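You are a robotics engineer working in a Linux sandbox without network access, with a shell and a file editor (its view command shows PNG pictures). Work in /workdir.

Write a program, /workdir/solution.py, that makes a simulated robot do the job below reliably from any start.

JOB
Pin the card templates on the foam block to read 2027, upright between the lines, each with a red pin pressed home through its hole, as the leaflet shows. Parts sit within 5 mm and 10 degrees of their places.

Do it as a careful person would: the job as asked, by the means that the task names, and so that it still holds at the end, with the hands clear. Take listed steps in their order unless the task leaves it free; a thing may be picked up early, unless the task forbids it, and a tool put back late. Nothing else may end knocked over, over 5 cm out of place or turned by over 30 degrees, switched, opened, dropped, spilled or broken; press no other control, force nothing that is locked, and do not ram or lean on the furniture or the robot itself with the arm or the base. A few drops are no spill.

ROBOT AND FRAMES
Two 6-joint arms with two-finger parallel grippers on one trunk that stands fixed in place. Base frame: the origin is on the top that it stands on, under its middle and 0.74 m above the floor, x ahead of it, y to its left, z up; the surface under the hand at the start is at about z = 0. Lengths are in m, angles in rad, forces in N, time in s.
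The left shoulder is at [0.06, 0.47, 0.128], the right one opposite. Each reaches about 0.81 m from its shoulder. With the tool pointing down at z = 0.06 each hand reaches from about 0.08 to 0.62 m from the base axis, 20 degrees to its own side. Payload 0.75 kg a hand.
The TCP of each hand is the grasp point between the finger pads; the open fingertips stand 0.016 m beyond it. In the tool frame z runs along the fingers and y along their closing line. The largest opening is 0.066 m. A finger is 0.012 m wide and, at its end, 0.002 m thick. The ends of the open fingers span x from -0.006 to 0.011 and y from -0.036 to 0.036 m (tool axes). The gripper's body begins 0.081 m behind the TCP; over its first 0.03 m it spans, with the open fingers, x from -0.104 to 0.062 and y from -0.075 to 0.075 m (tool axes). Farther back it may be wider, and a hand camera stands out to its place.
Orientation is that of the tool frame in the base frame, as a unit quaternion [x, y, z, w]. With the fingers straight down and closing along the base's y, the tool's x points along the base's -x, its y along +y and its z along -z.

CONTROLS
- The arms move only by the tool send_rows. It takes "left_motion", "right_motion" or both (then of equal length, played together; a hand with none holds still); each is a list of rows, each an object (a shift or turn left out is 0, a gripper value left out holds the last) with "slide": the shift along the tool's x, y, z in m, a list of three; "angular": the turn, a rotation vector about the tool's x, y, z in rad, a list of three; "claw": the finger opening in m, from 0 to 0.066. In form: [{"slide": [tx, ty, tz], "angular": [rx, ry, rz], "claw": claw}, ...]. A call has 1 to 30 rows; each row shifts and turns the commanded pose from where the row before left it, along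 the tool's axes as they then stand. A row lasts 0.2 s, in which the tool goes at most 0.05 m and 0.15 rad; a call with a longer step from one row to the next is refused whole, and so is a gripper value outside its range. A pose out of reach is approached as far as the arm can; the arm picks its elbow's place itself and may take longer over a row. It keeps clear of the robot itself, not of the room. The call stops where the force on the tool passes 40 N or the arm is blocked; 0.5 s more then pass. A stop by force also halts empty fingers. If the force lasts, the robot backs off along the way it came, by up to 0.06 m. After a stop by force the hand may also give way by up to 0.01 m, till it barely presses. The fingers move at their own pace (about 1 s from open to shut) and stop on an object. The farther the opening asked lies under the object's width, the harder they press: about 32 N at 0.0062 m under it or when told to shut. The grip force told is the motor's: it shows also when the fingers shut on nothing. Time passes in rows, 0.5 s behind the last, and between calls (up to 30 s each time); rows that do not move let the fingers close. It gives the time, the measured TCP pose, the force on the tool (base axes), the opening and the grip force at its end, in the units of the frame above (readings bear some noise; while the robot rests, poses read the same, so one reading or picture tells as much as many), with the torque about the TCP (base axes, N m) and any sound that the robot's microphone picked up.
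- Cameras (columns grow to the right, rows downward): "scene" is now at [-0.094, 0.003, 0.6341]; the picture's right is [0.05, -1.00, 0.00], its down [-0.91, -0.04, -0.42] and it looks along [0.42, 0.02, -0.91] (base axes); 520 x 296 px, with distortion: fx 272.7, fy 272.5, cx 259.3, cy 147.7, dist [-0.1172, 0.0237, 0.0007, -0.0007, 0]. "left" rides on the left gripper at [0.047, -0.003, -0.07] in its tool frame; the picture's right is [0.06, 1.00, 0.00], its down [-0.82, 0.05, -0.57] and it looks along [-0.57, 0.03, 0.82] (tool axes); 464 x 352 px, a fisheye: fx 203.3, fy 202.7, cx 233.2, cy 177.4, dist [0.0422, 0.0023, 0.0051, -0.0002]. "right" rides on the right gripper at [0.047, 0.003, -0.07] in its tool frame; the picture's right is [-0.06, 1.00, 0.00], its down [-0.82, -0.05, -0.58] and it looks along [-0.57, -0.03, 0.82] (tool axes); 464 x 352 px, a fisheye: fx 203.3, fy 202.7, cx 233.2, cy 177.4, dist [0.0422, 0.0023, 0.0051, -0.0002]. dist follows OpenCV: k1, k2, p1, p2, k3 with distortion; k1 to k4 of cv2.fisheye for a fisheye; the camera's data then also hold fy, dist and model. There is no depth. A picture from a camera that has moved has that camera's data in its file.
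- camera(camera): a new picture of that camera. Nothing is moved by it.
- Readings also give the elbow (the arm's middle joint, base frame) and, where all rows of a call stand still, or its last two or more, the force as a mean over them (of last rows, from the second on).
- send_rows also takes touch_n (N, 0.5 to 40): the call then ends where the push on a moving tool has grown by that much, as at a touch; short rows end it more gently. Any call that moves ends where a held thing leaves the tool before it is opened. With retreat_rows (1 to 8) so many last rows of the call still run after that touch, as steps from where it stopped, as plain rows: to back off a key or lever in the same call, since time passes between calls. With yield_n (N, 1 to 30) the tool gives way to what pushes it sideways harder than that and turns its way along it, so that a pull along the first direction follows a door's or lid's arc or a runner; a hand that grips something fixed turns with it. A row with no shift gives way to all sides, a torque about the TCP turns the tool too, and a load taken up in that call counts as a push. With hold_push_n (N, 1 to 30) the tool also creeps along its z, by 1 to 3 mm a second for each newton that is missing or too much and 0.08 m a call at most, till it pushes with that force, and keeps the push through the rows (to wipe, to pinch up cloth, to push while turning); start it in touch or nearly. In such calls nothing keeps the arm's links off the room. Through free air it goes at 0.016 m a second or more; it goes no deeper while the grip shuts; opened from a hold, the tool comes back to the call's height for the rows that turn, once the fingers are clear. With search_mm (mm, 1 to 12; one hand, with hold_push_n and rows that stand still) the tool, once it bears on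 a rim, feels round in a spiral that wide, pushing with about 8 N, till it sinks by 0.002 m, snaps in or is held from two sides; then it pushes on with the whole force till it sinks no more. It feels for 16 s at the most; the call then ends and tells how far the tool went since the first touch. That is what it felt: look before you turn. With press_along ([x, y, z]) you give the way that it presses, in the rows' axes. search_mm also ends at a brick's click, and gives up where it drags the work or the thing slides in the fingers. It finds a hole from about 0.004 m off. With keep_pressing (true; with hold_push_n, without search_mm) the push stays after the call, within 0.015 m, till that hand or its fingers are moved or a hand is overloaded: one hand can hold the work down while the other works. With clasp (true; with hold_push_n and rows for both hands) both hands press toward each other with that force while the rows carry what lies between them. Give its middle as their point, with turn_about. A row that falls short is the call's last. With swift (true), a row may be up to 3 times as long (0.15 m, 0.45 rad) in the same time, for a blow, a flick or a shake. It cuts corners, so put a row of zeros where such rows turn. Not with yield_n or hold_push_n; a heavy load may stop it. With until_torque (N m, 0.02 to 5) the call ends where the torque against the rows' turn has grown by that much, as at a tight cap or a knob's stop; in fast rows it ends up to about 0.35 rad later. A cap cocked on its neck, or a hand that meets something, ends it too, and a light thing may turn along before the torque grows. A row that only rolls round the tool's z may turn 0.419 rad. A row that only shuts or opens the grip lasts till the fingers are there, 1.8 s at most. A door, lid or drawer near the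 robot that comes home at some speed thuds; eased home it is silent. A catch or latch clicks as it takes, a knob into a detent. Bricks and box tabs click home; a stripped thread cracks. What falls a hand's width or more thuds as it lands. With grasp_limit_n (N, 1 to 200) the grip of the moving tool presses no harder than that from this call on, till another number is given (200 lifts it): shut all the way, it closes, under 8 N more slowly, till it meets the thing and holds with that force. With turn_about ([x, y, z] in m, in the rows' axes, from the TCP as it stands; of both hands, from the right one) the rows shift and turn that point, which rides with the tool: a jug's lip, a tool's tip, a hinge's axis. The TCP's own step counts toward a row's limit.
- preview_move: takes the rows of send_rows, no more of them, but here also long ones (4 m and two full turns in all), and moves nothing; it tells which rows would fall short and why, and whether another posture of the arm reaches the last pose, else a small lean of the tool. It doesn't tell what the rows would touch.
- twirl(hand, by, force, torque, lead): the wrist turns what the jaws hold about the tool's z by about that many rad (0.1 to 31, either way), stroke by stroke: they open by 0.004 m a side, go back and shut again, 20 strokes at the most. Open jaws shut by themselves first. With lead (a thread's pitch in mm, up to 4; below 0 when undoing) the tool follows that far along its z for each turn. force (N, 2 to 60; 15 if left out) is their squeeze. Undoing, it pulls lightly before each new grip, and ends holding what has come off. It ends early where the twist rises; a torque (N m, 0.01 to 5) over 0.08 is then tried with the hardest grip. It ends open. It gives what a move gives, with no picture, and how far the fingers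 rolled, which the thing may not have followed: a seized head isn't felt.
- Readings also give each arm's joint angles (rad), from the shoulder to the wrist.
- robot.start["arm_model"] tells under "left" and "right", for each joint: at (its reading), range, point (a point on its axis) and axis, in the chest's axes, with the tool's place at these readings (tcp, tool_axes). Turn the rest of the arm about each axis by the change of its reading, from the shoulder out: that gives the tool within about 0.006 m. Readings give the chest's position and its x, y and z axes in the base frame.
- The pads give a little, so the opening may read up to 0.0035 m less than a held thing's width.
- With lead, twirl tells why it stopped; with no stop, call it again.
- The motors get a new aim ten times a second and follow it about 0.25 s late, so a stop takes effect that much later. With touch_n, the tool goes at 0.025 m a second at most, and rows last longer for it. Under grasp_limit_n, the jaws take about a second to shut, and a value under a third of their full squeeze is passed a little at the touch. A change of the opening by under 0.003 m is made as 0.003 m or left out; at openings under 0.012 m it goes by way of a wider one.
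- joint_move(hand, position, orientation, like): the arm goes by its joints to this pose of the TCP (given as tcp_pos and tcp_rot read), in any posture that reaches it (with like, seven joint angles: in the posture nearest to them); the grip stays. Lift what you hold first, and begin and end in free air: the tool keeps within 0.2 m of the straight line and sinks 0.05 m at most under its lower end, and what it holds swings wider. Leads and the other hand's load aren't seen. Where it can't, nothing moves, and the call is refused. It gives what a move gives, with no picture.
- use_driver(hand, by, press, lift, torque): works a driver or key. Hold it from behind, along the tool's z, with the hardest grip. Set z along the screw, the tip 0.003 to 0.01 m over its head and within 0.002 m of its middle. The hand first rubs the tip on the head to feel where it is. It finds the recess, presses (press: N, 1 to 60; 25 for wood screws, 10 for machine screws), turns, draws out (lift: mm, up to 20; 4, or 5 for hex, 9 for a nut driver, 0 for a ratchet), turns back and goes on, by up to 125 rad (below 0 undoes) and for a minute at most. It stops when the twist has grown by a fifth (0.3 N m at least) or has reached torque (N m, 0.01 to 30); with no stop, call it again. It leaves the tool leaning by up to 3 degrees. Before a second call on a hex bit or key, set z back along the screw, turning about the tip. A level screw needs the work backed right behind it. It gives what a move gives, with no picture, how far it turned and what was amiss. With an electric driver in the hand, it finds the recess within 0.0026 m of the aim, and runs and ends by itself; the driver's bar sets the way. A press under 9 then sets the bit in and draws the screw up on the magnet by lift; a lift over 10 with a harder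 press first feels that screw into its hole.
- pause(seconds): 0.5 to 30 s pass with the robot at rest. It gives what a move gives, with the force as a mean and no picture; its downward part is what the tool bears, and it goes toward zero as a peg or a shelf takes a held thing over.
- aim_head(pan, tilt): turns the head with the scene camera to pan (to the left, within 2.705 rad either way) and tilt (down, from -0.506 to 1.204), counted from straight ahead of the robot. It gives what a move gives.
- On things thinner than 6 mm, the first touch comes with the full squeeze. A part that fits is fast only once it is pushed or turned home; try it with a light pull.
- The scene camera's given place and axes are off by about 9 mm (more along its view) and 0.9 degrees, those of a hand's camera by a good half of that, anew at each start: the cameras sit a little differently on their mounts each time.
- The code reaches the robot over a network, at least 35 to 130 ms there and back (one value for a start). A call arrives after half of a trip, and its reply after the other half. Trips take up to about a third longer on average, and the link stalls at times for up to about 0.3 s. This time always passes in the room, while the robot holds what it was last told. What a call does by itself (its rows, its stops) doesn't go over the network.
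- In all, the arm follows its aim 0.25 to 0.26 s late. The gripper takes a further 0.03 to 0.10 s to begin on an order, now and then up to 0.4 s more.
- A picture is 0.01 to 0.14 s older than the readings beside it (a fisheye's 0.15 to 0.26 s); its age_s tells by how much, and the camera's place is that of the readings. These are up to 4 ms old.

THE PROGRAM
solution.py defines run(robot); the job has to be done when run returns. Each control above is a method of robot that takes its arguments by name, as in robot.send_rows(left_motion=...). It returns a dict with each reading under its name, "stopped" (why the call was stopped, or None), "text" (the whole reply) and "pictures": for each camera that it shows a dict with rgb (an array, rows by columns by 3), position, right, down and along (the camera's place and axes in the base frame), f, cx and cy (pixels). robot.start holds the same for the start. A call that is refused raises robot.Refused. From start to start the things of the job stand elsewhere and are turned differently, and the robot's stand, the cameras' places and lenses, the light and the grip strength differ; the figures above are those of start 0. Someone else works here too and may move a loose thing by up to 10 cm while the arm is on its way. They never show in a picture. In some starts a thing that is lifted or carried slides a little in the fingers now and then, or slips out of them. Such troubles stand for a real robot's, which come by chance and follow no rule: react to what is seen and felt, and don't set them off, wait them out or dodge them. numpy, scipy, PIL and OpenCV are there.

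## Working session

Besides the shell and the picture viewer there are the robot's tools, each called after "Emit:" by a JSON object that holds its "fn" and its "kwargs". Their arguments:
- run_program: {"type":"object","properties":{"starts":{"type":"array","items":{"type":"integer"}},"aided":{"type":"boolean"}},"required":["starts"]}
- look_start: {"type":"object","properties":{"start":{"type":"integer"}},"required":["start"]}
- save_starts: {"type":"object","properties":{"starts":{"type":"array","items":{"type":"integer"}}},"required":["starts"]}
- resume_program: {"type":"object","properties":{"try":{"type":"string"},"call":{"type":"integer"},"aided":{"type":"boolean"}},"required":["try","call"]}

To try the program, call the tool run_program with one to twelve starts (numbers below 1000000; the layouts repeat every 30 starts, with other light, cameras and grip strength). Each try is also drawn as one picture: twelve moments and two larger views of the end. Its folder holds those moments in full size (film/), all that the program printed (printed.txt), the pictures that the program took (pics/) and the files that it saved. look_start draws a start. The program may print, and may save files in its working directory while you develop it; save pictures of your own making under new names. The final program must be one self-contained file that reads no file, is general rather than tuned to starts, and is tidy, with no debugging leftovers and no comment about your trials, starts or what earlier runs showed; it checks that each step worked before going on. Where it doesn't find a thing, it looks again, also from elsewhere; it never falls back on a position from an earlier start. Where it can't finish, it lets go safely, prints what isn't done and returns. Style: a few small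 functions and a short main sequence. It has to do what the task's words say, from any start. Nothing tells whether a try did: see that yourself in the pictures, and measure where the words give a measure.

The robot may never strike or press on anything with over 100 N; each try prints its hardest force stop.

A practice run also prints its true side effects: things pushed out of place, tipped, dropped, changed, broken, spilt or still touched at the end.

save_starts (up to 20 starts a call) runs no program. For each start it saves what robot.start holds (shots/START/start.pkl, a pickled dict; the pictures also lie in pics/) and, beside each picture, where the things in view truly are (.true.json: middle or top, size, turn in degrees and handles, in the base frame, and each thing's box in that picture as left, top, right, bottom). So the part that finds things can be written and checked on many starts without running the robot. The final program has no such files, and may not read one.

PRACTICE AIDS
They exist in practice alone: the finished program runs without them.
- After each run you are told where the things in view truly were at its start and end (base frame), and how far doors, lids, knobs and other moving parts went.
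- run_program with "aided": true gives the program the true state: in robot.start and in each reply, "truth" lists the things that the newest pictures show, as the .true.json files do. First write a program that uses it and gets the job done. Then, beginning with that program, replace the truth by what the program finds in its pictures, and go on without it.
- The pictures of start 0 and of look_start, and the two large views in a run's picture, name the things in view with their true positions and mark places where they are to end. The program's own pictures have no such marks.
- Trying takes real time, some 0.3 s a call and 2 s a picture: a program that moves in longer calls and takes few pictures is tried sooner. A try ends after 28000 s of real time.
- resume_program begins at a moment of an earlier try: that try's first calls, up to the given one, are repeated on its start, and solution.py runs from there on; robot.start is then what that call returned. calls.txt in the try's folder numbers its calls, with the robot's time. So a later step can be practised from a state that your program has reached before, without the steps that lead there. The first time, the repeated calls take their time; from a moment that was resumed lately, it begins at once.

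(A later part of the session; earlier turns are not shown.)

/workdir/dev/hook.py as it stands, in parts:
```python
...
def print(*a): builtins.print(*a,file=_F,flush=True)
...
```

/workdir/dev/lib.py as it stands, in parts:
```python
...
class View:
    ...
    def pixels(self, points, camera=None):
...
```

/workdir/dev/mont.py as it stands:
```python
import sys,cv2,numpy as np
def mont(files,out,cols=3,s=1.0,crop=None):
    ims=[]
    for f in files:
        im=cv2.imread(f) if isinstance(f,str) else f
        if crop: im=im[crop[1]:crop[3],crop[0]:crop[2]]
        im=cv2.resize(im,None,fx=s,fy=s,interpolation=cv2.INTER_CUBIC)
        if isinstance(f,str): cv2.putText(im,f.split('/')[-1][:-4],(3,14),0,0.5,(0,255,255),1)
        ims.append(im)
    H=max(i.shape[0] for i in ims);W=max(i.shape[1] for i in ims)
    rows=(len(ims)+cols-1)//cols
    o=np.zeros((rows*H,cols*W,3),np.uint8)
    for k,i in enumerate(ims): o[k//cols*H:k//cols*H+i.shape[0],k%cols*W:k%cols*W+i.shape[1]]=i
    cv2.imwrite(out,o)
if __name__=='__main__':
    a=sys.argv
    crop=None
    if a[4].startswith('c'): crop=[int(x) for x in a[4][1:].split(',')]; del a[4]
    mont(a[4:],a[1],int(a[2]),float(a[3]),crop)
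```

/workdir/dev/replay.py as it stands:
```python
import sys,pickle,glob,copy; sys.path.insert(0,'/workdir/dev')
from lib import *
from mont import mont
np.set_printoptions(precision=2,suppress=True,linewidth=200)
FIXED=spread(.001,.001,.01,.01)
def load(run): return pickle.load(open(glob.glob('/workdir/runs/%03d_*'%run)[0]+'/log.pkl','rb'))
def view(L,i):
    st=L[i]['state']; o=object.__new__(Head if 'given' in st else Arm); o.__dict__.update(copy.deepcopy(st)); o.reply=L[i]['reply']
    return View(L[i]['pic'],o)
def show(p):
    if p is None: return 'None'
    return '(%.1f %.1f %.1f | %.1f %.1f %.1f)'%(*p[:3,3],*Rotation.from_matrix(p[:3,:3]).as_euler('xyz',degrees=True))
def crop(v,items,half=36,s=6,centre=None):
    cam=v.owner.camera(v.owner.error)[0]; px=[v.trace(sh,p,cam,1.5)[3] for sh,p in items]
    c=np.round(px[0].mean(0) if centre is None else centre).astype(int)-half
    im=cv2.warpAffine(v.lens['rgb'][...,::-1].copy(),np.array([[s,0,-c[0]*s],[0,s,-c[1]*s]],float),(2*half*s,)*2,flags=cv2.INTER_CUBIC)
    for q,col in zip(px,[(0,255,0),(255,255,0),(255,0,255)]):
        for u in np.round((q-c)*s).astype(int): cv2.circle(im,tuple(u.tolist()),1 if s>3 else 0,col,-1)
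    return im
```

```bash
cd /workdir; for s in 6 7 9 10 11 14; do echo == $s; cut -c1-200 runs/022_start$s/log.txt | grep -vE "two-view|single|held|room|relax|entry" | head -70; done
```

```text
== 6
     true block [181  50  32] -90 0
mount [-1.3  1.7  0.2] [-0.2  0.1  0.3]
err [ 1.5  0.4 -0.6 -2.  -1.8 -4.9] [ 3.   5.1 -0.6]
mount [-2.6  4.5 -5.7] [ 0.  -0.  -0.2]
  v4 Foam m=0.31 NONE (185.8 57.5 53.0 | -0.0 -0.0 0.3) cam [0. 0. 0.] [0. 0. 0.]
err [0. 0. 0. 0. 0. 0.] [0. 0. 0.]
SLOT 0
  choice (44, 0, 20, 0) 18
  v7 2 m=0.27 NONE (193.8 315.8 18.0 | 0.0 0.0 0.0) cam [0. 0. 0.] [0. 0. 0.]
 FAILED ValueError('matmul: Input operand 0 does not have enough dimensions (has 0, gufunc core with signature (n?,k),(k,m?)->(n?,m?) requires 1)')
     true two [295 232  19] -90 0; nought [191 232  19] -90 0; two [191 308  19] -90 0; seven [295 308  19] -90 0; pin [ 203 -136   29] -90 0; pin [ 203 -164   29] -90 0; pin [ 203 -192   29] -90 0; p
SLOT 1
  choice (44.8, 0, 20, 0) 18
  miss (-0.5 -0.4 0.1 | 0.0 0.2 -0.1) [-0.4  0.4  0.1]
  grip 44.4 8.9
  inhand shift (0.8 0.5 0.3 | 0.7 0.1 0.7) 44.4
  rise 3.66005236087463
  hole at [0.  0.1 0.7] (0.0 -0.1 4.2 | 0.1 -0.4 0.4)
 RESULT card 1 [-0.4  0.6  0. ] [-0.4  0.5 -0. ] (-0.4 0.0 -0.0 | -0.0 -0.0 1.1)
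  choice (-35, 30) 18
  miss [0.1 1.7 3.3]
  push 3:[-1.1  1.2 -1.9]7 6:[-0.4  0.7 -3.1]6 8:[-0.4  0.6 -6.5]6 10:[-0.2  0.6 -8.9]9 11:[  0.3   0.6 -14.9]8*
 RESULT pin 1 [  0.7   0.8 -12.6]
 RESULT pin 1 [ -0.3   0.1 -13.4]
SLOT 2
  choice (44, 0, 20, 0) 18
  miss (0.3 0.2 -1.2 | 0.5 0.3 0.5) [ 0.8 -0.2  1.1]
  grip 43.0 8.4
  inhand shift (0.8 -0.0 0.7 | 0.1 -0.3 -0.4) 43.0
  rise 2.7160369902302364
  hole at [ 0.9 -0.6  0.8] (0.9 -0.5 3.5 | -0.1 -0.4 0.5)
 RESULT card 2 [ 1.  -0.5  0. ] [ 1.  -0.4  0. ] (1.0 -0.3 0.0 | -0.0 0.1 0.4)
  choice (-35, 30) 18
  miss [0.6 0.9 1.5]
  push 3:[ 0.9 -0.6 -3. ]4 6:[ 0.8 -0.8 -6.4]5 8:[ 0.8 -0.7 -8.6]8 10:[  0.8  -0.9 -12.9]7* 11:[  0.7  -1.  -14.8]10
 RESULT pin 2 [  1.1  -0.2 -11.9]
 RESULT pin 2 [ -0.4   0.2 -13.1]
SLOT 3
  choice (14, 90, 20, 0) 18
  miss (-0.3 -0.2 -1.3 | -0.0 0.1 0.1) [-0.2  0.2  1.3]
  grip 13.4 10.0
  inhand shift (-0.5 0.4 0.4 | -1.8 0.0 -0.6) 13.4
  rise 1.5726871452198594
  hole at [-1.  -0.   0.3] (-0.9 -0.0 1.9 | 1.0 1.2 -0.3)
 RESULT card 3 [-0.8  0.7 -0. ] [-0.8  1.2 -0. ] (-0.8 1.2 -0.0 | 0.0 0.0 -0.0)
  choice (-35, 30) 18
  miss [0.1 0.1 0.7]
  v78 7 m=0.21 NONE (185.5 -35.7 53.0 | 0.0 0.0 0.3) cam [0. 0. 0.] [0. 0. 0.]
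  v79 Needle m=0.32 NONE (184.4 -38.0 62.1 | 1.2 -0.9 -10.1) cam [0. 0. 0.] [0. 0. 0.]
  v80 7 m=0.26 NONE (185.5 -35.7 53.0 | 0.0 0.0 0.3) cam [0. 0. 0.] [0. 0. 0.]
  v82 7 m=0.26 NONE (185.5 -35.7 53.0 | 0.0 0.0 0.3) cam [0. 0. 0.] [0. 0. 0.]
  push 3:[ 0.8  0.5 -2.8]3 6:[ 0.9  0.1 -6.7]5 8:[ 1.2  0.3 -9.2]9 10:[  1.2   0.1 -14.4]6*
 RESULT pin 3 [  0.7  -0.3 -14. ]
 RESULT pin 3 [  0.3  -0.4 -13.6]
     true two [181  18  54] -89 0; nought [179  80  54] -88 0; seven [179 -30  54] -91 0; pin [180 -50  55] -101 0; pin [174  18  56] -102 0; pin [202  81  56] -111 0
cpu 5 views 86
== 7
     true block [131   0  32] -90 0
mount [0.1 0.2 3.8] [0.  0.  0.2]
err [ 0.3 -0.1  0.2 -1.4 -2.  -1.7] [-0.5 -5.1 -0.9]
mount [ 1.4  0.9 -1.6] [-0.  -0.  -0.3]
err [-0.4  1.1  0.1  1.9 -0.5 -1.1] [ 8.2 -3.4 -0.6]
SLOT 0
  choice (44, 0, 20, 0) 18
  miss (-0.3 0.1 -0.1 | -0.1 -0.4 0.3) [-0.4 -0.2  0.2]
  grip 43.0 8.3
  inhand shift (1.0 -0.2 0.7 | 0.2 -0.1 0.0) 43.0
  rise 3.671968982805339
  hole at [ 0.3 -0.4  1.5] (0.2 -0.4 5.2 | -0.0 -0.5 0.2)
 RESULT card 0 [ 1.6 -0.3 -0.1] [ 1.5 -0.8 -0.1] (1.5 -0.8 -0.1 | 0.0 0.0 -0.2)
  choice (-35, 30) 18
  miss [ 0.3  0.3 -0.2]
  push 3:[ 1.  -1.  -1.7]2 6:[ 1.  -1.  -7.5]5 8:[  0.9  -1.2 -13.4]7* 10:[  1.   -1.1 -18.6]11
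 RESULT pin 0 [  0.7  -0.  -12.6]
 RESULT pin 0 [  0.1  -0.2 -13. ]
SLOT 1
  choice (44.8, 0, 20, 0) 18
  miss (-0.6 0.1 0.1 | -0.2 -0.1 0.1) [-0.6 -0.1  0.1]
  grip 44.4 9.0
  inhand shift (0.2 -0.0 0.9 | 0.3 0.7 0.5) 44.4
  rise 4.3259492200990195
  hole at [ 0.1 -0.4  0.9] (0.1 -0.6 4.9 | 0.6 -0.8 0.6)
 RESULT card 1 [-0.3  0.5 -0. ] [-0.4  0.  -0. ] (-0.3 -0.6 -0.0 | -0.0 -0.0 1.7)
  choice (-35, 30) 18
  miss [1.5 1.1 1.3]
  push 3:[-0.1 -0.3 -0.8]4 6:[-0.1 -0.1 -3.3]7 8:[ 0.1 -0.5 -6.2]6 10:[  0.4  -0.6 -12.9]5* 11:[  0.3  -0.7 -20.5]8
 RESULT pin 1 [  0.5  -0.3 -12.6]
 RESULT pin 1 [ -0.2   0.1 -13. ]
SLOT 2
  choice (44, 0, 20, 0) 18
  miss (1.2 0.6 0.8 | -0.0 -0.4 0.3) [ 0.8 -0.7 -1.2]
  grip 43.0 8.2
  inhand shift (1.6 -0.7 1.3 | -0.5 0.2 -0.2) 43.0
  rise 5.650158555880495
  hole at [ 0.5 -0.9  0.7] (0.5 -0.8 6.4 | 0.1 -0.1 1.0)
 RESULT card 2 [ 0.4 -0.6 -0. ] [ 0.3 -0.5  0. ] (0.3 -0.5 0.0 | -0.0 0.1 0.8)
  choice (-35, 30) 18
  miss [ 0.2 -0.1  1. ]
  push 3:[ 0.7 -0.2 -3. ]4 6:[ 0.7 -0.5 -6.7]5 8:[ 0.6 -0.4 -8.9]9 10:[  0.5  -0.4 -13.5]10* 11:[  0.6  -0.3 -18.7]10
 RESULT pin 2 [  0.5  -0.3 -12.4]
 RESULT pin 2 [ -0.3   0.1 -13.3]
SLOT 3
  choice (14, 90, 20, 12) 18
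  miss (-1.3 -0.3 -0.6 | 0.4 0.3 0.6) [-0.1 -0.9  1.1]
  grip 13.299999999999999 8.5
  inhand shift (0.5 -0.4 -0.3 | -1.4 -0.1 -1.1) 13.299999999999999
  inhand shift (0.5 0.5 -1.8 | -2.0 -7.4 0.3) 12.9
  inhand shift (-0.6 -0.4 -1.2 | 2.2 1.8 -0.5) 12.9
  rise 4.247758049303371
  hole at [-0.8  5.4 -2.4] (-0.7 5.4 2.2 | 4.3 3.0 -0.2)
 RESULT card 3 [-0.5  7.9 -0.1] [-0.7  9.  -0.1] (-0.7 9.1 -0.1 | 0.0 0.0 1.5)
  choice (-35, 30) 18
  miss [1.4 0.9 0.1]
  push 3:[-1.1  0.5 -3.8]3 6:[-1.1  0.4 -6.7]6 8:[-1.   0.4 -9.4]10 10:[ -0.8   0.2 -14.7]10*
 RESULT pin 3 [  0.9  -0.5 -12.3]
 RESULT pin 3 [ -0.3   0.2 -12.6]
     true two [131 -33  54] -89 0; nought [130  30  54] -89 0; two [130  93  54] -91 0; seven [129 -84  54] -88 0; pin [ 131 -100   56] -94 0; pin [125 -32  56] -99 0; pin [153  31  56] -100 0; pin [1
cpu 6 views 111
== 9
     true block [131  50  32] -90 0
mount [ 7.  -0.4 -7.6] [-0.   0.   0.2]
err [-0.3  1.3  0.5 -1.7 -0.6 -1. ] [ 5.9  1.2 -0.8]
mount [ 1.8 -1.9  6.3] [ 0.3  0.1 -0.7]
err [-0.3  1.  -0.1 -0.6  1.1 -1.8] [12.7 -3.4  0.1]
SLOT 0
  choice (44, 0, 20, 0) 18
  miss (-0.1 0.4 -0.5 | 0.1 -0.5 -0.2) [-0.1 -0.3  0.5]
  grip 43.2 7.3
  inhand shift (1.0 -0.3 1.4 | 0.6 -0.0 -0.1) 43.2
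  rise 4.182227544227004
  hole at [ 0.5 -0.3  0. ] (0.5 -0.2 4.2 | 0.1 -0.3 0.7)
 RESULT card 0 [ 0.7 -0.6 -0.1] [ 0.7 -0.9 -0.1] (0.7 -0.9 -0.1 | 0.0 0.0 -0.0)
  choice (-50, 40) 18
  miss [-0.3 -0.1  1.7]
  push 3:[ 0.  -1.6 -2.1]2 6:[ 0.1 -1.4 -8. ]6 8:[ -0.2  -1.5 -13.4]7* 10:[  0.   -1.5 -16.9]10
 RESULT pin 0 [  0.5  -0.2 -12.8]
 RESULT pin 0 [ -0.2   0.  -12.8]
SLOT 1
  choice (44.8, 0, 20, 0) 18
  miss (0.9 -0.5 0.7 | -0.2 0.1 0.3) [ 0.6  0.4 -0.9]
  grip 44.4 8.5
  inhand shift (0.7 0.5 0.4 | -0.2 0.7 0.0) 44.4
  rise 4.790148152437524
  hole at [ 0.2  0.9 -0. ] (0.2 0.3 4.7 | 0.8 -0.1 1.4)
 RESULT card 1 [ 0.1  1.1 -0. ] [ 0.  1. -0.] (0.0 0.2 -0.1 | -0.0 -0.0 2.1)
  choice (-35, 30) 18
  miss [1.3 0.3 1. ]
  v55 Pin m=0.32 NONE (166.0 82.0 57.2 | 2.0 0.3 -10.2) cam [0. 0. 0.] [0. 0. 0.]
 FAILED Trouble('pin lost')
     true two [245 232  19] -90 0; nought [131  81  54] -88 0; two [132 143  54] -90 0; seven [245 308  19] -90 0; pin [ 153 -136   29] -90 0; pin [131  85  59] -56 83; pin [125 144  56] -119 0
SLOT 2
  choice (44, 0, 20, 0) 18
  miss (-0.2 -0.1 -0.7 | -0.0 0.1 0.1) [0.1 0.1 0.7]
  grip 42.9 8.1
  inhand shift (1.2 0.2 0.5 | 0.2 -0.0 -0.9) 42.9
  rise 2.6898941001412453
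  hole at [-0.1  0.5  0.8] (-0.1 0.5 3.5 | 0.3 -0.4 0.5)
 RESULT card 2 [-0.7  0.3  0. ] [-0.7  0.3  0. ] (-0.7 0.3 0.0 | 0.0 0.1 0.3)
  choice (-35, 30) 18
  miss [-0.   0.6  1. ]
  push 3:[ 0.2 -0.1 -2.7]4 6:[ 0.1 -0.6 -6.4]6 8:[ -0.   -0.9 -11.4]5 10:[ -0.1  -0.8 -15.8]10*
 RESULT pin 2 [  0.8  -0.2 -12.1]
 RESULT pin 2 [ -0.2   0.1 -12.9]
SLOT 3
  choice (14, 90, 27, 8) 18
  miss (0.8 -0.6 0.1 | 0.3 -0.9 -0.2) [-0.8  0.4 -0.3]
  grip 13.2 8.0
  inhand shift (0.1 -0.0 1.1 | -2.5 3.8 0.3) 13.2
  inhand shift (-0.1 -0.6 -0.5 | 0.2 -0.1 -0.6) 13.2
  rise 4.348899356038686
  hole at [0.2 0.1 0.9] (0.1 0.1 5.2 | -0.5 0.4 1.3)
 RESULT card 3 [-0.3 -1.1 -0. ] [-0.5 -1.3 -0. ] (-0.7 -1.3 -0.0 | 0.0 0.1 2.4)
  choice (-35, 30) 18
  miss [ 0.1 -0.5  0.5]
  push 3:[ 1.  -0.8 -1.8]3 6:[ 0.7 -0.8 -6.5]5 8:[ 0.8 -1.  -8.9]8 10:[  0.9  -1.4 -13.1]8* 11:[  0.8  -1.4 -16.8]9
 RESULT pin 3 [  0.5  -0.1 -12.7]
 RESULT pin 3 [  0.4  -0.  -12.8]
     true two [130  18  54] -90 0; nought [130  81  54] -88 0; two [131 143  54] -90 0; seven [130 -46  54] -87 0; pin [131 -50  56] -101 0; pin [125  18  56] -101 0; pin [130  84  59] -56 83; pin [12
cpu 6 views 109
== 10
     true block [ 231 -100   32] -90 0
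mount [-2.4 -1.   5.8] [-0.1  0.1  0.3]
err [-1.2  0.9  0.5  2.   0.6  1.6] [ 6.4 -2.  -0.2]
mount [ 0.2 -0.8 -4. ] [-0.1  0.1 -0. ]
err [-0.8  0.2 -0.   2.3  0.4 -0.2] [ 6.4 -1.1  0.2]
SLOT 0
  choice (44, 0, 20, 0) 18
  miss (-0.3 0.4 -0.7 | -0.2 -0.1 -0.4) [-0.1 -0.4  0.8]
  grip 43.0 7.7
  inhand shift (1.0 -0.5 0.6 | 0.1 0.1 0.1) 43.0
  rise 3.1591787140555994
  hole at [ 0.9  0.3 -0.4] (0.9 0.4 2.8 | 0.2 -0.6 0.9)
 RESULT card 0 [ 1.2  0.6 -0.1] [ 1.2  0.3 -0.1] (1.2 0.4 -0.1 | 0.0 0.0 0.6)
  choice (-35, 30) 18
  miss [0.7 0.3 0.9]
  push 3:[ 0.4 -0.6 -2.6]3 6:[ 0.3 -0.7 -7. ]4 8:[ 0.1 -0.3 -9.5]8 10:[ -0.1  -0.6 -14.1]9*
 RESULT pin 0 [  0.4  -0.2 -12.4]
 RESULT pin 0 [ -0.1   0.1 -12.9]
SLOT 1
  choice (58, 90, 20, 0) 18
  miss (-0.1 0.7 -0.6 | -0.2 0.2 0.6) [0.8 0.2 0.6]
  grip 57.4 8.9
  inhand shift (0.4 -1.3 1.6 | -1.3 -1.2 2.7) 57.4
  rise 4.548659663839928
  hole at [-0.5  0.8 -0.4] (-0.5 0.8 4.2 | 0.4 0.3 -0.0)
 RESULT card 1 [-0.6  1.  -0. ] [-0.7  0.7 -0. ] (-0.7 1.2 -0.0 | 0.0 0.0 -1.4)
  choice (-35, 30) 18
  miss [0.3 0.2 1. ]
  push 3:[-0.4  1.1 -1. ]4 6:[-0.4  1.2 -3. ]6 8:[-0.6  1.2 -6.3]6 10:[-0.7  1.4 -8.9]10 11:[ -0.8   1.1 -14. ]8*
 RESULT pin 1 [  0.5   0.8 -12.9]
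 RESULT pin 1 [ -0.1   0.1 -13.2]
SLOT 2
  choice (58.6, 90, 27, 0) 18
  miss (0.9 0.9 -0.2 | -0.2 -0.1 -0.7) [ 0.8  0.9 -0.3]
  grip 57.9 8.9
  inhand shift (0.5 1.0 1.5 | -1.4 -0.4 0.5) 57.9
  rise 5.125867867645837
  hole at [ 1.1 -0.6  2. ] (1.1 -0.6 7.1 | -0.1 -0.1 0.6)
 RESULT card 2 [ 1.1 -0.9  0.1] [ 1.1 -1.   0. ] (1.1 -0.9 -0.0 | 0.1 0.0 0.8)
  choice (-35, 30) 18
  miss [0.4 0.2 0.2]
  push 3:[ 1.  -0.5 -3.4]4 6:[ 0.9 -0.6 -6.3]4 8:[ 0.8 -0.5 -7.4]7 10:[  0.4  -0.8 -11. ]6 11:[  0.5  -0.7 -13.2]10* 12:[  0.5  -0.4 -15.2]10
 RESULT pin 2 [  0.5  -0.2 -12.2]
 RESULT pin 2 [ -0.2   0.2 -13.4]
SLOT 3
  choice (14, 90, 34, -8) 18
  miss (0.1 1.4 -0.9 | 0.1 -0.8 -0.8) [1.1 0.3 0.9]
  grip 13.100000000000001 8.7
  inhand shift (0.7 -1.1 0.4 | -3.2 1.2 0.6) 13.100000000000001
  rise 3.114915280616316
  v92 7 m=0.03 NONE (238.1 -200.0 60.9 | 0.6 0.1 0.6) cam [0. 0. 0.] [0. 0. 0.]
 FAILED Trouble('card lost')
     true two [ 231 -133   54] -89 0; nought [230 -69  54] -92 0; two [232  -6  54] -89 0; seven [ 236 -193   54] -93 0; pin [ 224 -132   56] -102 0; pin [252 -69  56] -103 0; pin [224  -6  56] -101 0
     true two [ 231 -133   54] -89 0; nought [230 -69  54] -92 0; two [232  -6  54] -89 0; seven [ 236 -193   54] -93 0; pin [ 224 -132   56] -102 0; pin [252 -69  56] -103 0; pin [224  -6  56] -101 0
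cpu 5 views 93
== 11
  v0 Foam m=0.47 NONE (134.0 -55.0 53.0 | 0.0 0.0 0.0) cam [0. 0. 0.] [0. 0. 0.]
     true block [131 -50  32] -90 0
cpu 0 views 1
== 14
     true block [131   0  32] -90 0
mount [ 2.5 -1.4 -6.9] [-0.2 -0.1  0.3]
err [ 0.2  0.2 -0.1  4.3  1.8 -2.8] [7.3 1.4 0.3]
mount [ 6.6 -2.3 -3.3] [-0.  -0.1 -0.1]
err [ 0.4 -0.1  0.9  0.1 -0.6 -1.9] [-2.2 10.4 -0.9]
SLOT 0
  choice (44, 0, 20, 0) 18
  miss (-0.1 1.1 -0.2 | -0.2 -0.1 0.1) [-0.1 -1.1  0.3]
  grip 43.0 8.5
  inhand shift (0.1 -1.0 0.4 | 0.1 0.1 -1.0) 43.0
  rise 2.9277609006843335
  hole at [0.4 0.5 1.1] (0.4 0.5 4.1 | 0.4 -0.6 0.1)
 RESULT card 0 [ 0.9  0.7 -0.1] [ 1.1  0.4 -0.1] (1.1 0.4 -0.1 | -0.0 -0.0 -0.0)
  choice (-35, 35) 18
  miss [-0.9  0.1 -0.5]
  v23 Foam m=0.19 NONE (122.3 9.4 53.0 | -0.0 0.0 -0.4) cam [0. 0. 0.] [0. 0. 0.]
  JAM ['3:[ 1.2 -1.9 -0. ]-0', '6:[ 1.1 -2.  -1.2]1', '8:[ 0.7 -1.6 -0.7]2']
 FAILED Trouble('jam')
     true two [245 182  19] -90 0; nought [141 182  19] -90 0; two [131  93  54] -92 0; seven [245 258  19] -90 0; pin [ 153 -186   29] -90 0; pin [ 153 -214   29] -90 0; pin [ 153 -242   29] -90 0; p
SLOT 1
  choice (44.8, 0, 20, 0) 18
  miss (-0.5 0.1 0.8 | -0.1 0.1 -0.1) [-0.7 -0.1 -0.5]
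  grip 44.4 8.5
  rise 4.051792714270206
  hole at [ 0.  -0.1  0.3] (0.0 -0.3 4.2 | 0.3 -0.4 0.6)
 RESULT card 1 [-0.1  0.3  0. ] [-0.1  0.2  0. ] (-0.1 -0.4 0.0 | -0.0 0.0 1.4)
  choice (-35, 30) 18
  miss [-0.3 -0.3  1.5]
  push 3:[ 0.9  1.1 -2.6]4 6:[ 0.7  1.  -6.9]6 8:[  0.7   1.4 -12.9]8* 10:[  0.5   1.  -20.3]8
 RESULT pin 1 [  0.7   1.6 -12.8]
 RESULT pin 1 [  0.3   0.  -13.1]
SLOT 2
  choice (44, 0, 20, 0) 18
  miss (0.3 0.4 0.1 | 0.4 -0.4 0.3) [ 0.1 -0.3 -0.2]
  grip 43.0 8.3
  inhand shift (1.6 -0.4 1.2 | 0.4 0.4 0.1) 43.0
  rise 4.509430287297448
  hole at [0.6 0.6 0.1] (0.6 0.7 4.6 | 0.1 -0.4 0.9)
 RESULT card 2 [0.4 0.8 0. ] [ 0.5  0.8 -0. ] (0.5 0.9 -0.0 | 0.0 0.0 1.0)
  choice (-35, 30) 18
  miss [-0.9 -0.3  0.8]
  push 3:[ 0.4 -0.3 -2.1]4 6:[ 0.3 -0.1 -5.3]4 8:[ 0.3 -0.  -8. ]7 10:[  0.1  -0.5 -13.2]5* 11:[  0.2  -0.3 -16.3]10
 RESULT pin 2 [  0.8  -0.4 -12.1]
 RESULT pin 2 [ -0.2   0.3 -12.8]
SLOT 3
  choice (14, 90, 27, 12) 18
  miss (0.3 0.6 -1.2 | 0.3 -0.9 0.0) [0.7 0.5 0.8]
  grip 13.299999999999999 8.0
  inhand shift (1.7 1.2 0.2 | -2.7 1.1 -0.5) 13.299999999999999
  inhand shift (-0.2 -0.5 -0.7 | 0.2 -0.3 -0.8) 13.299999999999999
  rise 3.8728262446515913
  hole at [ 0.5 -0.5  1.1] (0.4 -0.5 5.0 | 0.2 -0.1 0.9)
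 RESULT card 3 [-0.   0.1 -0. ] [-0.2  0.2 -0. ] (-0.3 0.2 -0.0 | 0.0 0.0 1.2)
  choice (-35, 30) 18
  miss [-0.6 -0.8  1.4]
  v102 Needle m=0.21 NONE (116.0 -85.5 60.9 | 2.1 1.9 -10.6) cam [0. 0. 0.] [0. 0. 0.]
  v104 Needle m=0.21 NONE (120.7 -88.3 59.4 | 3.2 3.8 -10.3) cam [0. 0. 0.] [0. 0. 0.]
  push 3:[1.7 0.5 1.4]13 6:[1.3 0.4 1.1]11 8:[-0.2  0.4 -4.1]6 10:[-0.5  0.2 -8.7]7 11:[ -0.5   0.5 -14.1]8*
 RESULT pin 3 [  0.2   0.1 -13. ]
 RESULT pin 3 [ -0.4   0.2 -12.8]
     true two [131 -32  54] -89 0; nought [130  29  54] -89 0; two [131  92  54] -92 0; seven [130 -96  54] -88 0; pin [ 130 -100   56] -102 0; pin [124 -32  56] -102 0; pin [152  31  56] -104 0; pin 
cpu 6 views 109
```

View /workdir/start0/pics/000_scene.png

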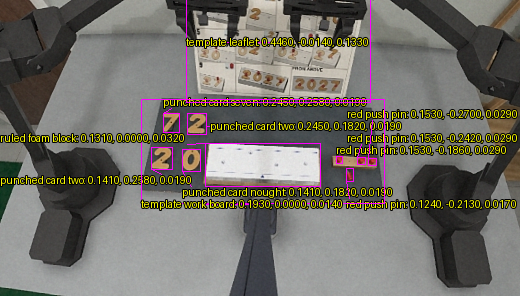

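```bash
cd /workdir; ls runs/022_start6 | head -100 | tr '\n' ' '; python3 dev/mont.py v/a.png 3 0.6 runs/022_start6/v004.jpg runs/022_start6/v074.jpg runs/022_start6/v078.jpg runs/022_start6/v079.jpg runs/022_start11/v000.jpg runs/022_start6/v072.jpg
```

```text
calls.txt film film.png log.pkl log.txt pics printed.txt sends.pkl solution.py v000.jpg v001.jpg v003.jpg v004.jpg v006.jpg v007.jpg v008.jpg v009.jpg v010.jpg v011.jpg v012.jpg v013.jpg v014.jpg v015.jpg v016.jpg v017.jpg v018.jpg v019.jpg v020.jpg v021.jpg v022.jpg v023.jpg v024.jpg v025.jpg v026.jpg v027.jpg v028.jpg v029.jpg v030.jpg v031.jpg v032.jpg v033.jpg v034.jpg v035.jpg v036.jpg v037.jpg v038.jpg v039.jpg v040.jpg v041.jpg v042.jpg v043.jpg v044.jpg v045.jpg v046.jpg v047.jpg v048.jpg v049.jpg v050.jpg v051.jpg v052.jpg v053.jpg v054.jpg v055.jpg v056.jpg v057.jpg v058.jpg v059.jpg v060.jpg v061.jpg v062.jpg v063.jpg v064.jpg v065.jpg v066.jpg v067.jpg v068.jpg v069.jpg v070.jpg v071.jpg v072.jpg v073.jpg v074.jpg v075.jpg v076.jpg v077.jpg v078.jpg v079.jpg v080.jpg v081.jpg v082.jpg v083.jpg v084.jpg v085.jpg 
```

View /workdir/v/a.png

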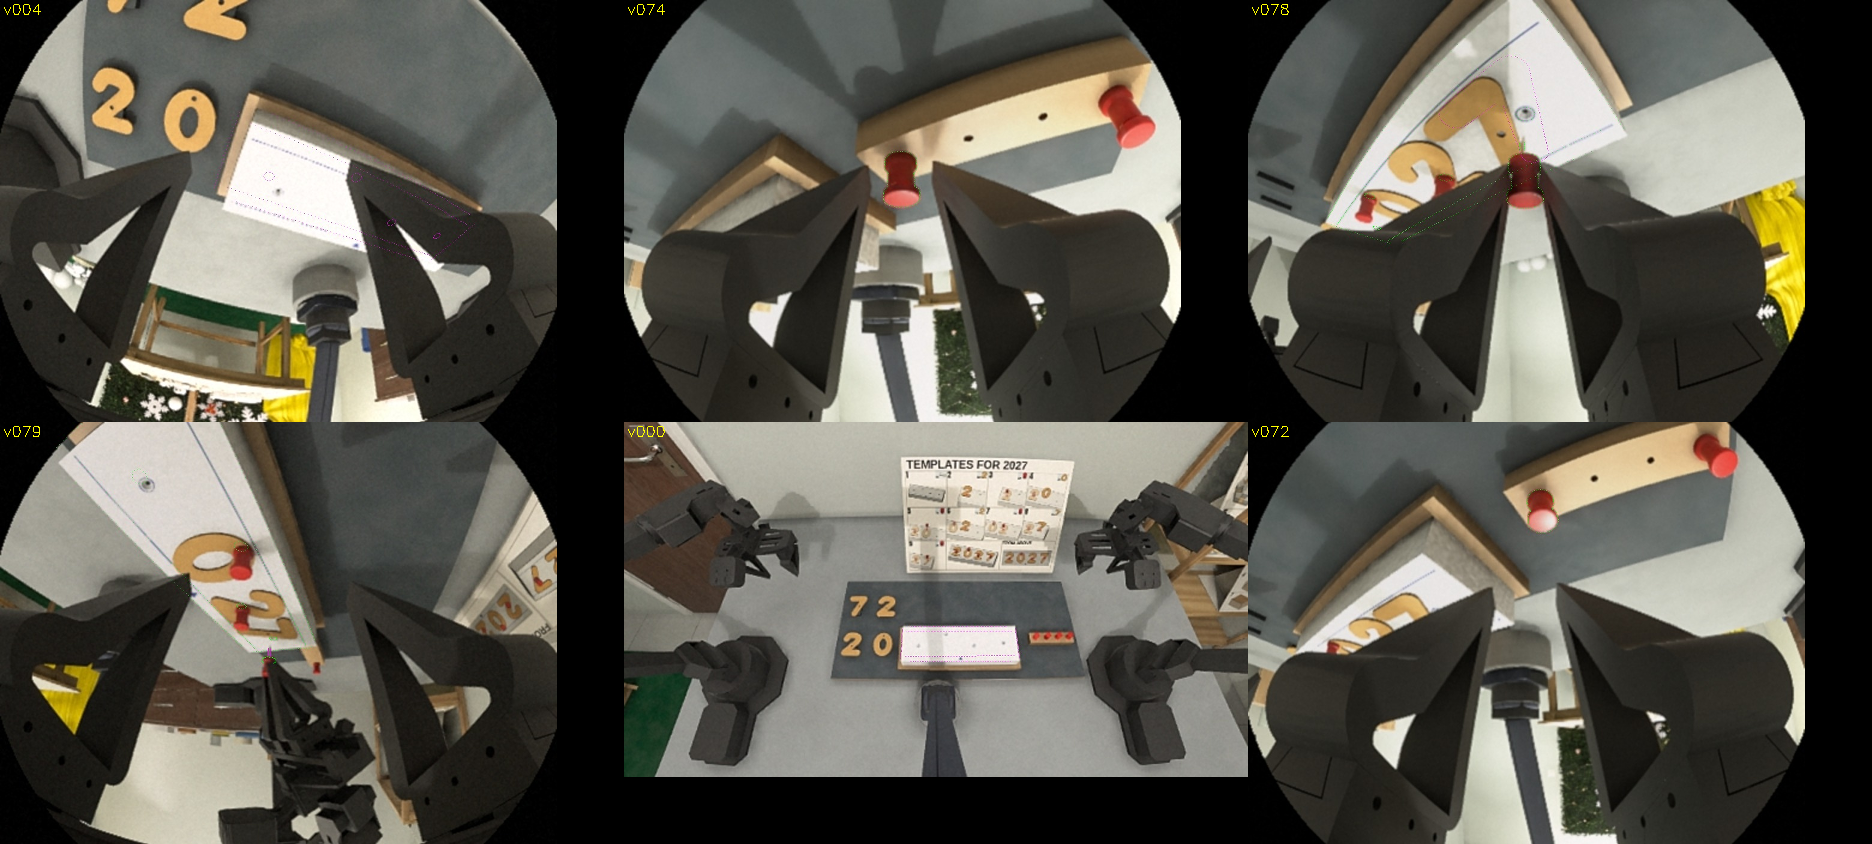

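```bash
cd /workdir; python3 dev/mont.py v/a.png 3 0.6 runs/022_start6/v069.jpg runs/022_start6/v070.jpg runs/022_start6/v071.jpg runs/022_start9/v051.jpg runs/022_start9/v053.jpg runs/022_start9/v055.jpg; grep -B12 -A2 "pin lost" runs/022_start9/log.txt | cut -c1-200; cat runs/022_start6/printed.txt | head -30; grep -n "#" runs/022_*/log.txt | cut -c1-200
```

```text
  inhand shift (0.7 0.5 0.4 | -0.2 0.7 0.0) 44.4
  rise 4.790148152437524
  hole at [ 0.2  0.9 -0. ] (0.2 0.3 4.7 | 0.8 -0.1 1.4)
 RESULT card 1 [ 0.1  1.1 -0. ] [ 0.  1. -0.] (0.0 0.2 -0.1 | -0.0 -0.0 2.1)
  choice (-35, 30) 18
  room 140.22193346991318
  miss [1.3 0.3 1. ]
  held (15.1 1.3 31.7 | 166.5 26.4 -27.7) 11.1
  single (0.3 0.8 0.5 | -0.5 0.9 -0.0)
  two-view (-0.0 1.6 0.5 | 1.1 0.2 0.0) tip [-0.8  3.7 11.9] [ 4.4  9.2  7.1 10. ] tilt 1.2 [2]
  two-view (0.1 -0.2 -0.0 | 0.4 0.4 -0.0) tip [-1.  -0.1  2.7] [ 3.5  9.2  8.3 10. ] tilt 1.4 [2]
  v55 Pin m=0.32 NONE (166.0 82.0 57.2 | 2.0 0.3 -10.2) cam [0. 0. 0.] [0. 0. 0.]
 FAILED Trouble('pin lost')
     true two [245 232  19] -90 0; nought [131  81  54] -88 0; two [132 143  54] -90 0; seven [245 308  19] -90 0; pin [ 153 -136   29] -90 0; pin [131  85  59] -56 83; pin [125 144  56] -119 0
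SLOT 2
runs/022_start10/log.txt:75:  #245 stopped in row 5 (left hand): the held thing left the tool; the commanded pose is now the measured one
runs/022_start10/log.txt:78:  #247 stopped in row 1 (left hand): the held thing left the tool; the commanded pose is now the measured one
```

View /workdir/v/a.png

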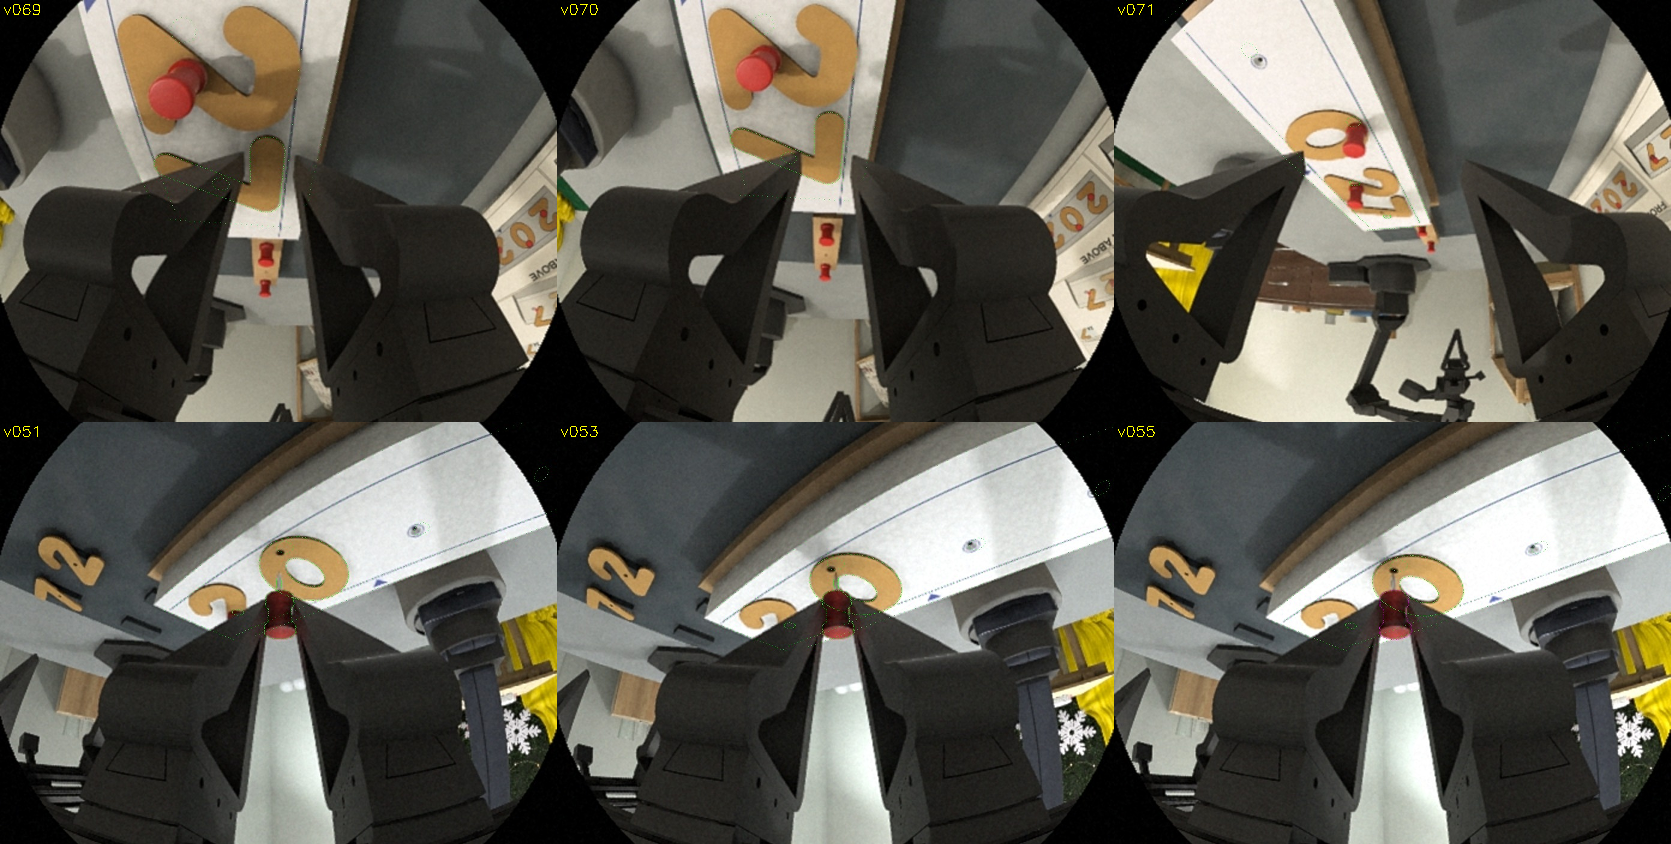

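```bash
cd /workdir/dev; cat > q1.py <<'E'
import sys; from replay import *
import glob
for d in sorted(glob.glob('/workdir/runs/02[0-2]_*')):
    L=pickle.load(open(d+'/log.pkl','rb'))
    last={}
    for i,l in enumerate(L):
        for t in l['truth'] or []:
            pass
    if d.endswith('022_start6'):
        for i in range(66,80):
            print(i,L[i]['state'].get('side'),[(t['name'][-5:],np.round(np.array(t['centre'])*1000).tolist(),t['yaw']) for t in L[i]['truth'] if 'seven' in t['name']])
        print(L[70]['truth'][0])
E
python3 q1.py; tail -60 /workdir/runs/022_start6/calls.txt | cut -c1-170 | head -40
```

```text
66 left [('seven', [185.0, -35.0, 72.0], -90.0)]
67 left [('seven', [180.0, -33.0, 62.0], -90.0)]
68 left [('seven', [179.0, -30.0, 57.0], -91.0)]
69 left [('seven', [179.0, -30.0, 54.0], -91.0)]
70 left [('seven', [179.0, -30.0, 54.0], -91.0)]
71 left [('seven', [179.0, -30.0, 54.0], -91.0)]
72 right [('seven', [179.0, -30.0, 54.0], -91.0)]
73 right [('seven', [179.0, -30.0, 54.0], -91.0)]
74 right [('seven', [179.0, -30.0, 54.0], -91.0)]
75 right [('seven', [179.0, -30.0, 54.0], -91.0)]
76 right [('seven', [179.0, -30.0, 54.0], -91.0)]
77 right [('seven', [179.0, -30.0, 54.0], -91.0)]
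78 right [('seven', [179.0, -30.0, 54.0], -91.0)]
79 left [('seven', [179.0, -30.0, 54.0], -91.0)]
{'name': 'punched card two', 'centre': [0.181, 0.018, 0.054], 'size': [0.046, 0.059, 0.002], 'yaw': -89.0, 'tilt': 0, 'foot_top_z': [0.053, 0.055]}
176 236.6 s camera
177 238.4 s send_rows
178 242.8 s send_rows
179 243.0 s camera
180 245.2 s send_rows
181 245.3 s camera
182 247.0 s send_rows
183 248.4 s send_rows
184 248.6 s camera
185 250.0 s send_rows
186 251.0 s send_rows
187 251.1 s camera
188 252.4 s send_rows
189 252.5 s camera
190 254.5 s send_rows
191 254.6 s camera
192 255.7 s send_rows
193 259.1 s send_rows
194 259.2 s camera
195 262.3 s send_rows
196 263.9 s send_rows
197 264.0 s camera
198 265.9 s send_rows
199 266.0 s camera
200 267.9 s send_rows
201 269.5 s send_rows
202 270.7 s send_rows
203 270.8 s camera
204 272.1 s send_rows
205 275.3 s send_rows
206 275.4 s camera
207 276.6 s send_rows
208 278.7 s send_rows
209 278.8 s camera
210 280.2 s send_rows
211 280.3 s camera
212 282.2 s send_rows
213 283.6 s send_rows
214 283.7 s camera
215 283.8 s camera
```

```bash
cd /workdir/dev; cat > q2.py <<'E'
from replay import *
L=pickle.load(open('/workdir/runs/022_start7/log.pkl','rb'))
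ims=[]
SIL=np.array([[12.2,7.7,0.4],[8.84,0.53,16.8],[-0.87,0,15.6],[-7.6,1.74,-4.25]])
def poly(o):
    return np.array([[34,50,-52],[27,28,-42],[18,20,-27],[12.2,7.7,0.4],[8.84,0.53,16.8],[-0.87,0,15.6],[-7.6,1.74,-4.25],[-22,4,-48],[-22,60,-75],[34,60,-75]],float)+[0,o/2,0]
for side,lo,hi in (('left',60,70),('left',42,45),('left',12,14),('right',10,12),('right',21,25),('right',60,70)):
    idx=[i for i,l in enumerate(L) if l['state'].get('side')==side and lo<=1000*l['reply'][side+'_opening']<=hi and i>4 or (l['state'].get('side')==side and hi==70 and i<4)]
    v=view(L,idx[-1]); arm=v.owner
    if side=='right' and hi==70: arm.mount=view(L,[i for i,l in enumerate(L) if l['state'].get('side')=='right'][-1]).owner.mount
    im=np.percentile([L[i]['pic']['rgb'] for i in idx],85,axis=0).astype('uint8')[...,::-1]
    im=cv2.resize(np.clip(im*1.6,0,255).astype('uint8'),None,fx=1.4,fy=1.4)
    P=poly(arm.opening)
    for s in (1,-1):
        Q=P*[1,s,1]
        pts=np.vstack([np.linspace(a,b,12) for a,b in zip(Q,np.roll(Q,-1,0))])
        px=v.pixels(pts,arm.mount)
        cv2.polylines(im,[np.round(px*1.4).astype('int32')],True,(0,255,0),1)
    ims.append(im); print(side,len(idx),arm.opening,arm.mount[:3,3])
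cv2.imwrite('/workdir/v/a.png',np.vstack([np.hstack(ims[:3]),np.hstack(ims[3:])]))
for t in L[0]['truth']: print(t)
E
python3 q2.py | cut -c1-220
```

```text
left 22 66.10000000000001 [ 47.6   -2.09 -71.52]
left 15 43.0 [ 47.6   -2.09 -71.52]
left 5 12.9 [ 47.6   -2.09 -71.52]
right 24 11.2 [ 47.62   2.2  -66.04]
right 16 22.0 [ 47.62   2.2  -66.04]
right 3 66.10000000000001 [ 47.62   2.2  -66.04]
{'name': 'punched card two', 'centre': [0.245, 0.182, 0.019], 'size': [0.046, 0.059, 0.002], 'yaw': -90.0, 'tilt': 0, 'foot_top_z': [0.018, 0.02]}
{'name': 'punched card nought', 'centre': [0.141, 0.182, 0.019], 'size': [0.045, 0.058, 0.002], 'yaw': -90.0, 'tilt': 0, 'foot_top_z': [0.018, 0.02]}
{'name': 'punched card two', 'centre': [0.141, 0.258, 0.019], 'size': [0.046, 0.059, 0.002], 'yaw': -90.0, 'tilt': 0, 'foot_top_z': [0.018, 0.02]}
{'name': 'punched card seven', 'centre': [0.245, 0.258, 0.019], 'size': [0.046, 0.058, 0.002], 'yaw': -90.0, 'tilt': 0, 'foot_top_z': [0.018, 0.02]}
{'name': 'red push pin', 'centre': [0.153, -0.186, 0.029], 'size': [0.013, 0.013, 0.032], 'yaw': -90.0, 'tilt': 0, 'foot_top_z': [0.013, 0.046]}
{'name': 'red push pin', 'centre': [0.153, -0.214, 0.029], 'size': [0.013, 0.013, 0.032], 'yaw': -90.0, 'tilt': 0, 'foot_top_z': [0.013, 0.046]}
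{'name': 'red push pin', 'centre': [0.153, -0.242, 0.029], 'size': [0.013, 0.013, 0.032], 'yaw': -90.0, 'tilt': 0, 'foot_top_z': [0.013, 0.046]}
{'name': 'red push pin', 'centre': [0.153, -0.27, 0.029], 'size': [0.013, 0.013, 0.032], 'yaw': -90.0, 'tilt': 0, 'foot_top_z': [0.013, 0.046]}
{'name': 'template leaflet', 'centre': [0.455, -0.032, 0.133], 'size': [0.42, 0.193, 0.265], 'yaw': -87.0, 'tilt': 0, 'foot_top_z': [0.0, 0.265]}
{'name': 'template work board', 'centre': [0.193, 0.0, 0.014], 'size': [0.6, 0.27, 0.028], 'yaw': -90.0, 'tilt': 0, 'foot_top_z': [0.0, 0.028]}
{'name': 'ruled foam block', 'centre': [0.131, 0.0, 0.032], 'size': [0.264, 0.084, 0.042], 'yaw': -90.0, 'tilt': 0, 'foot_top_z': [0.011, 0.053]}
```

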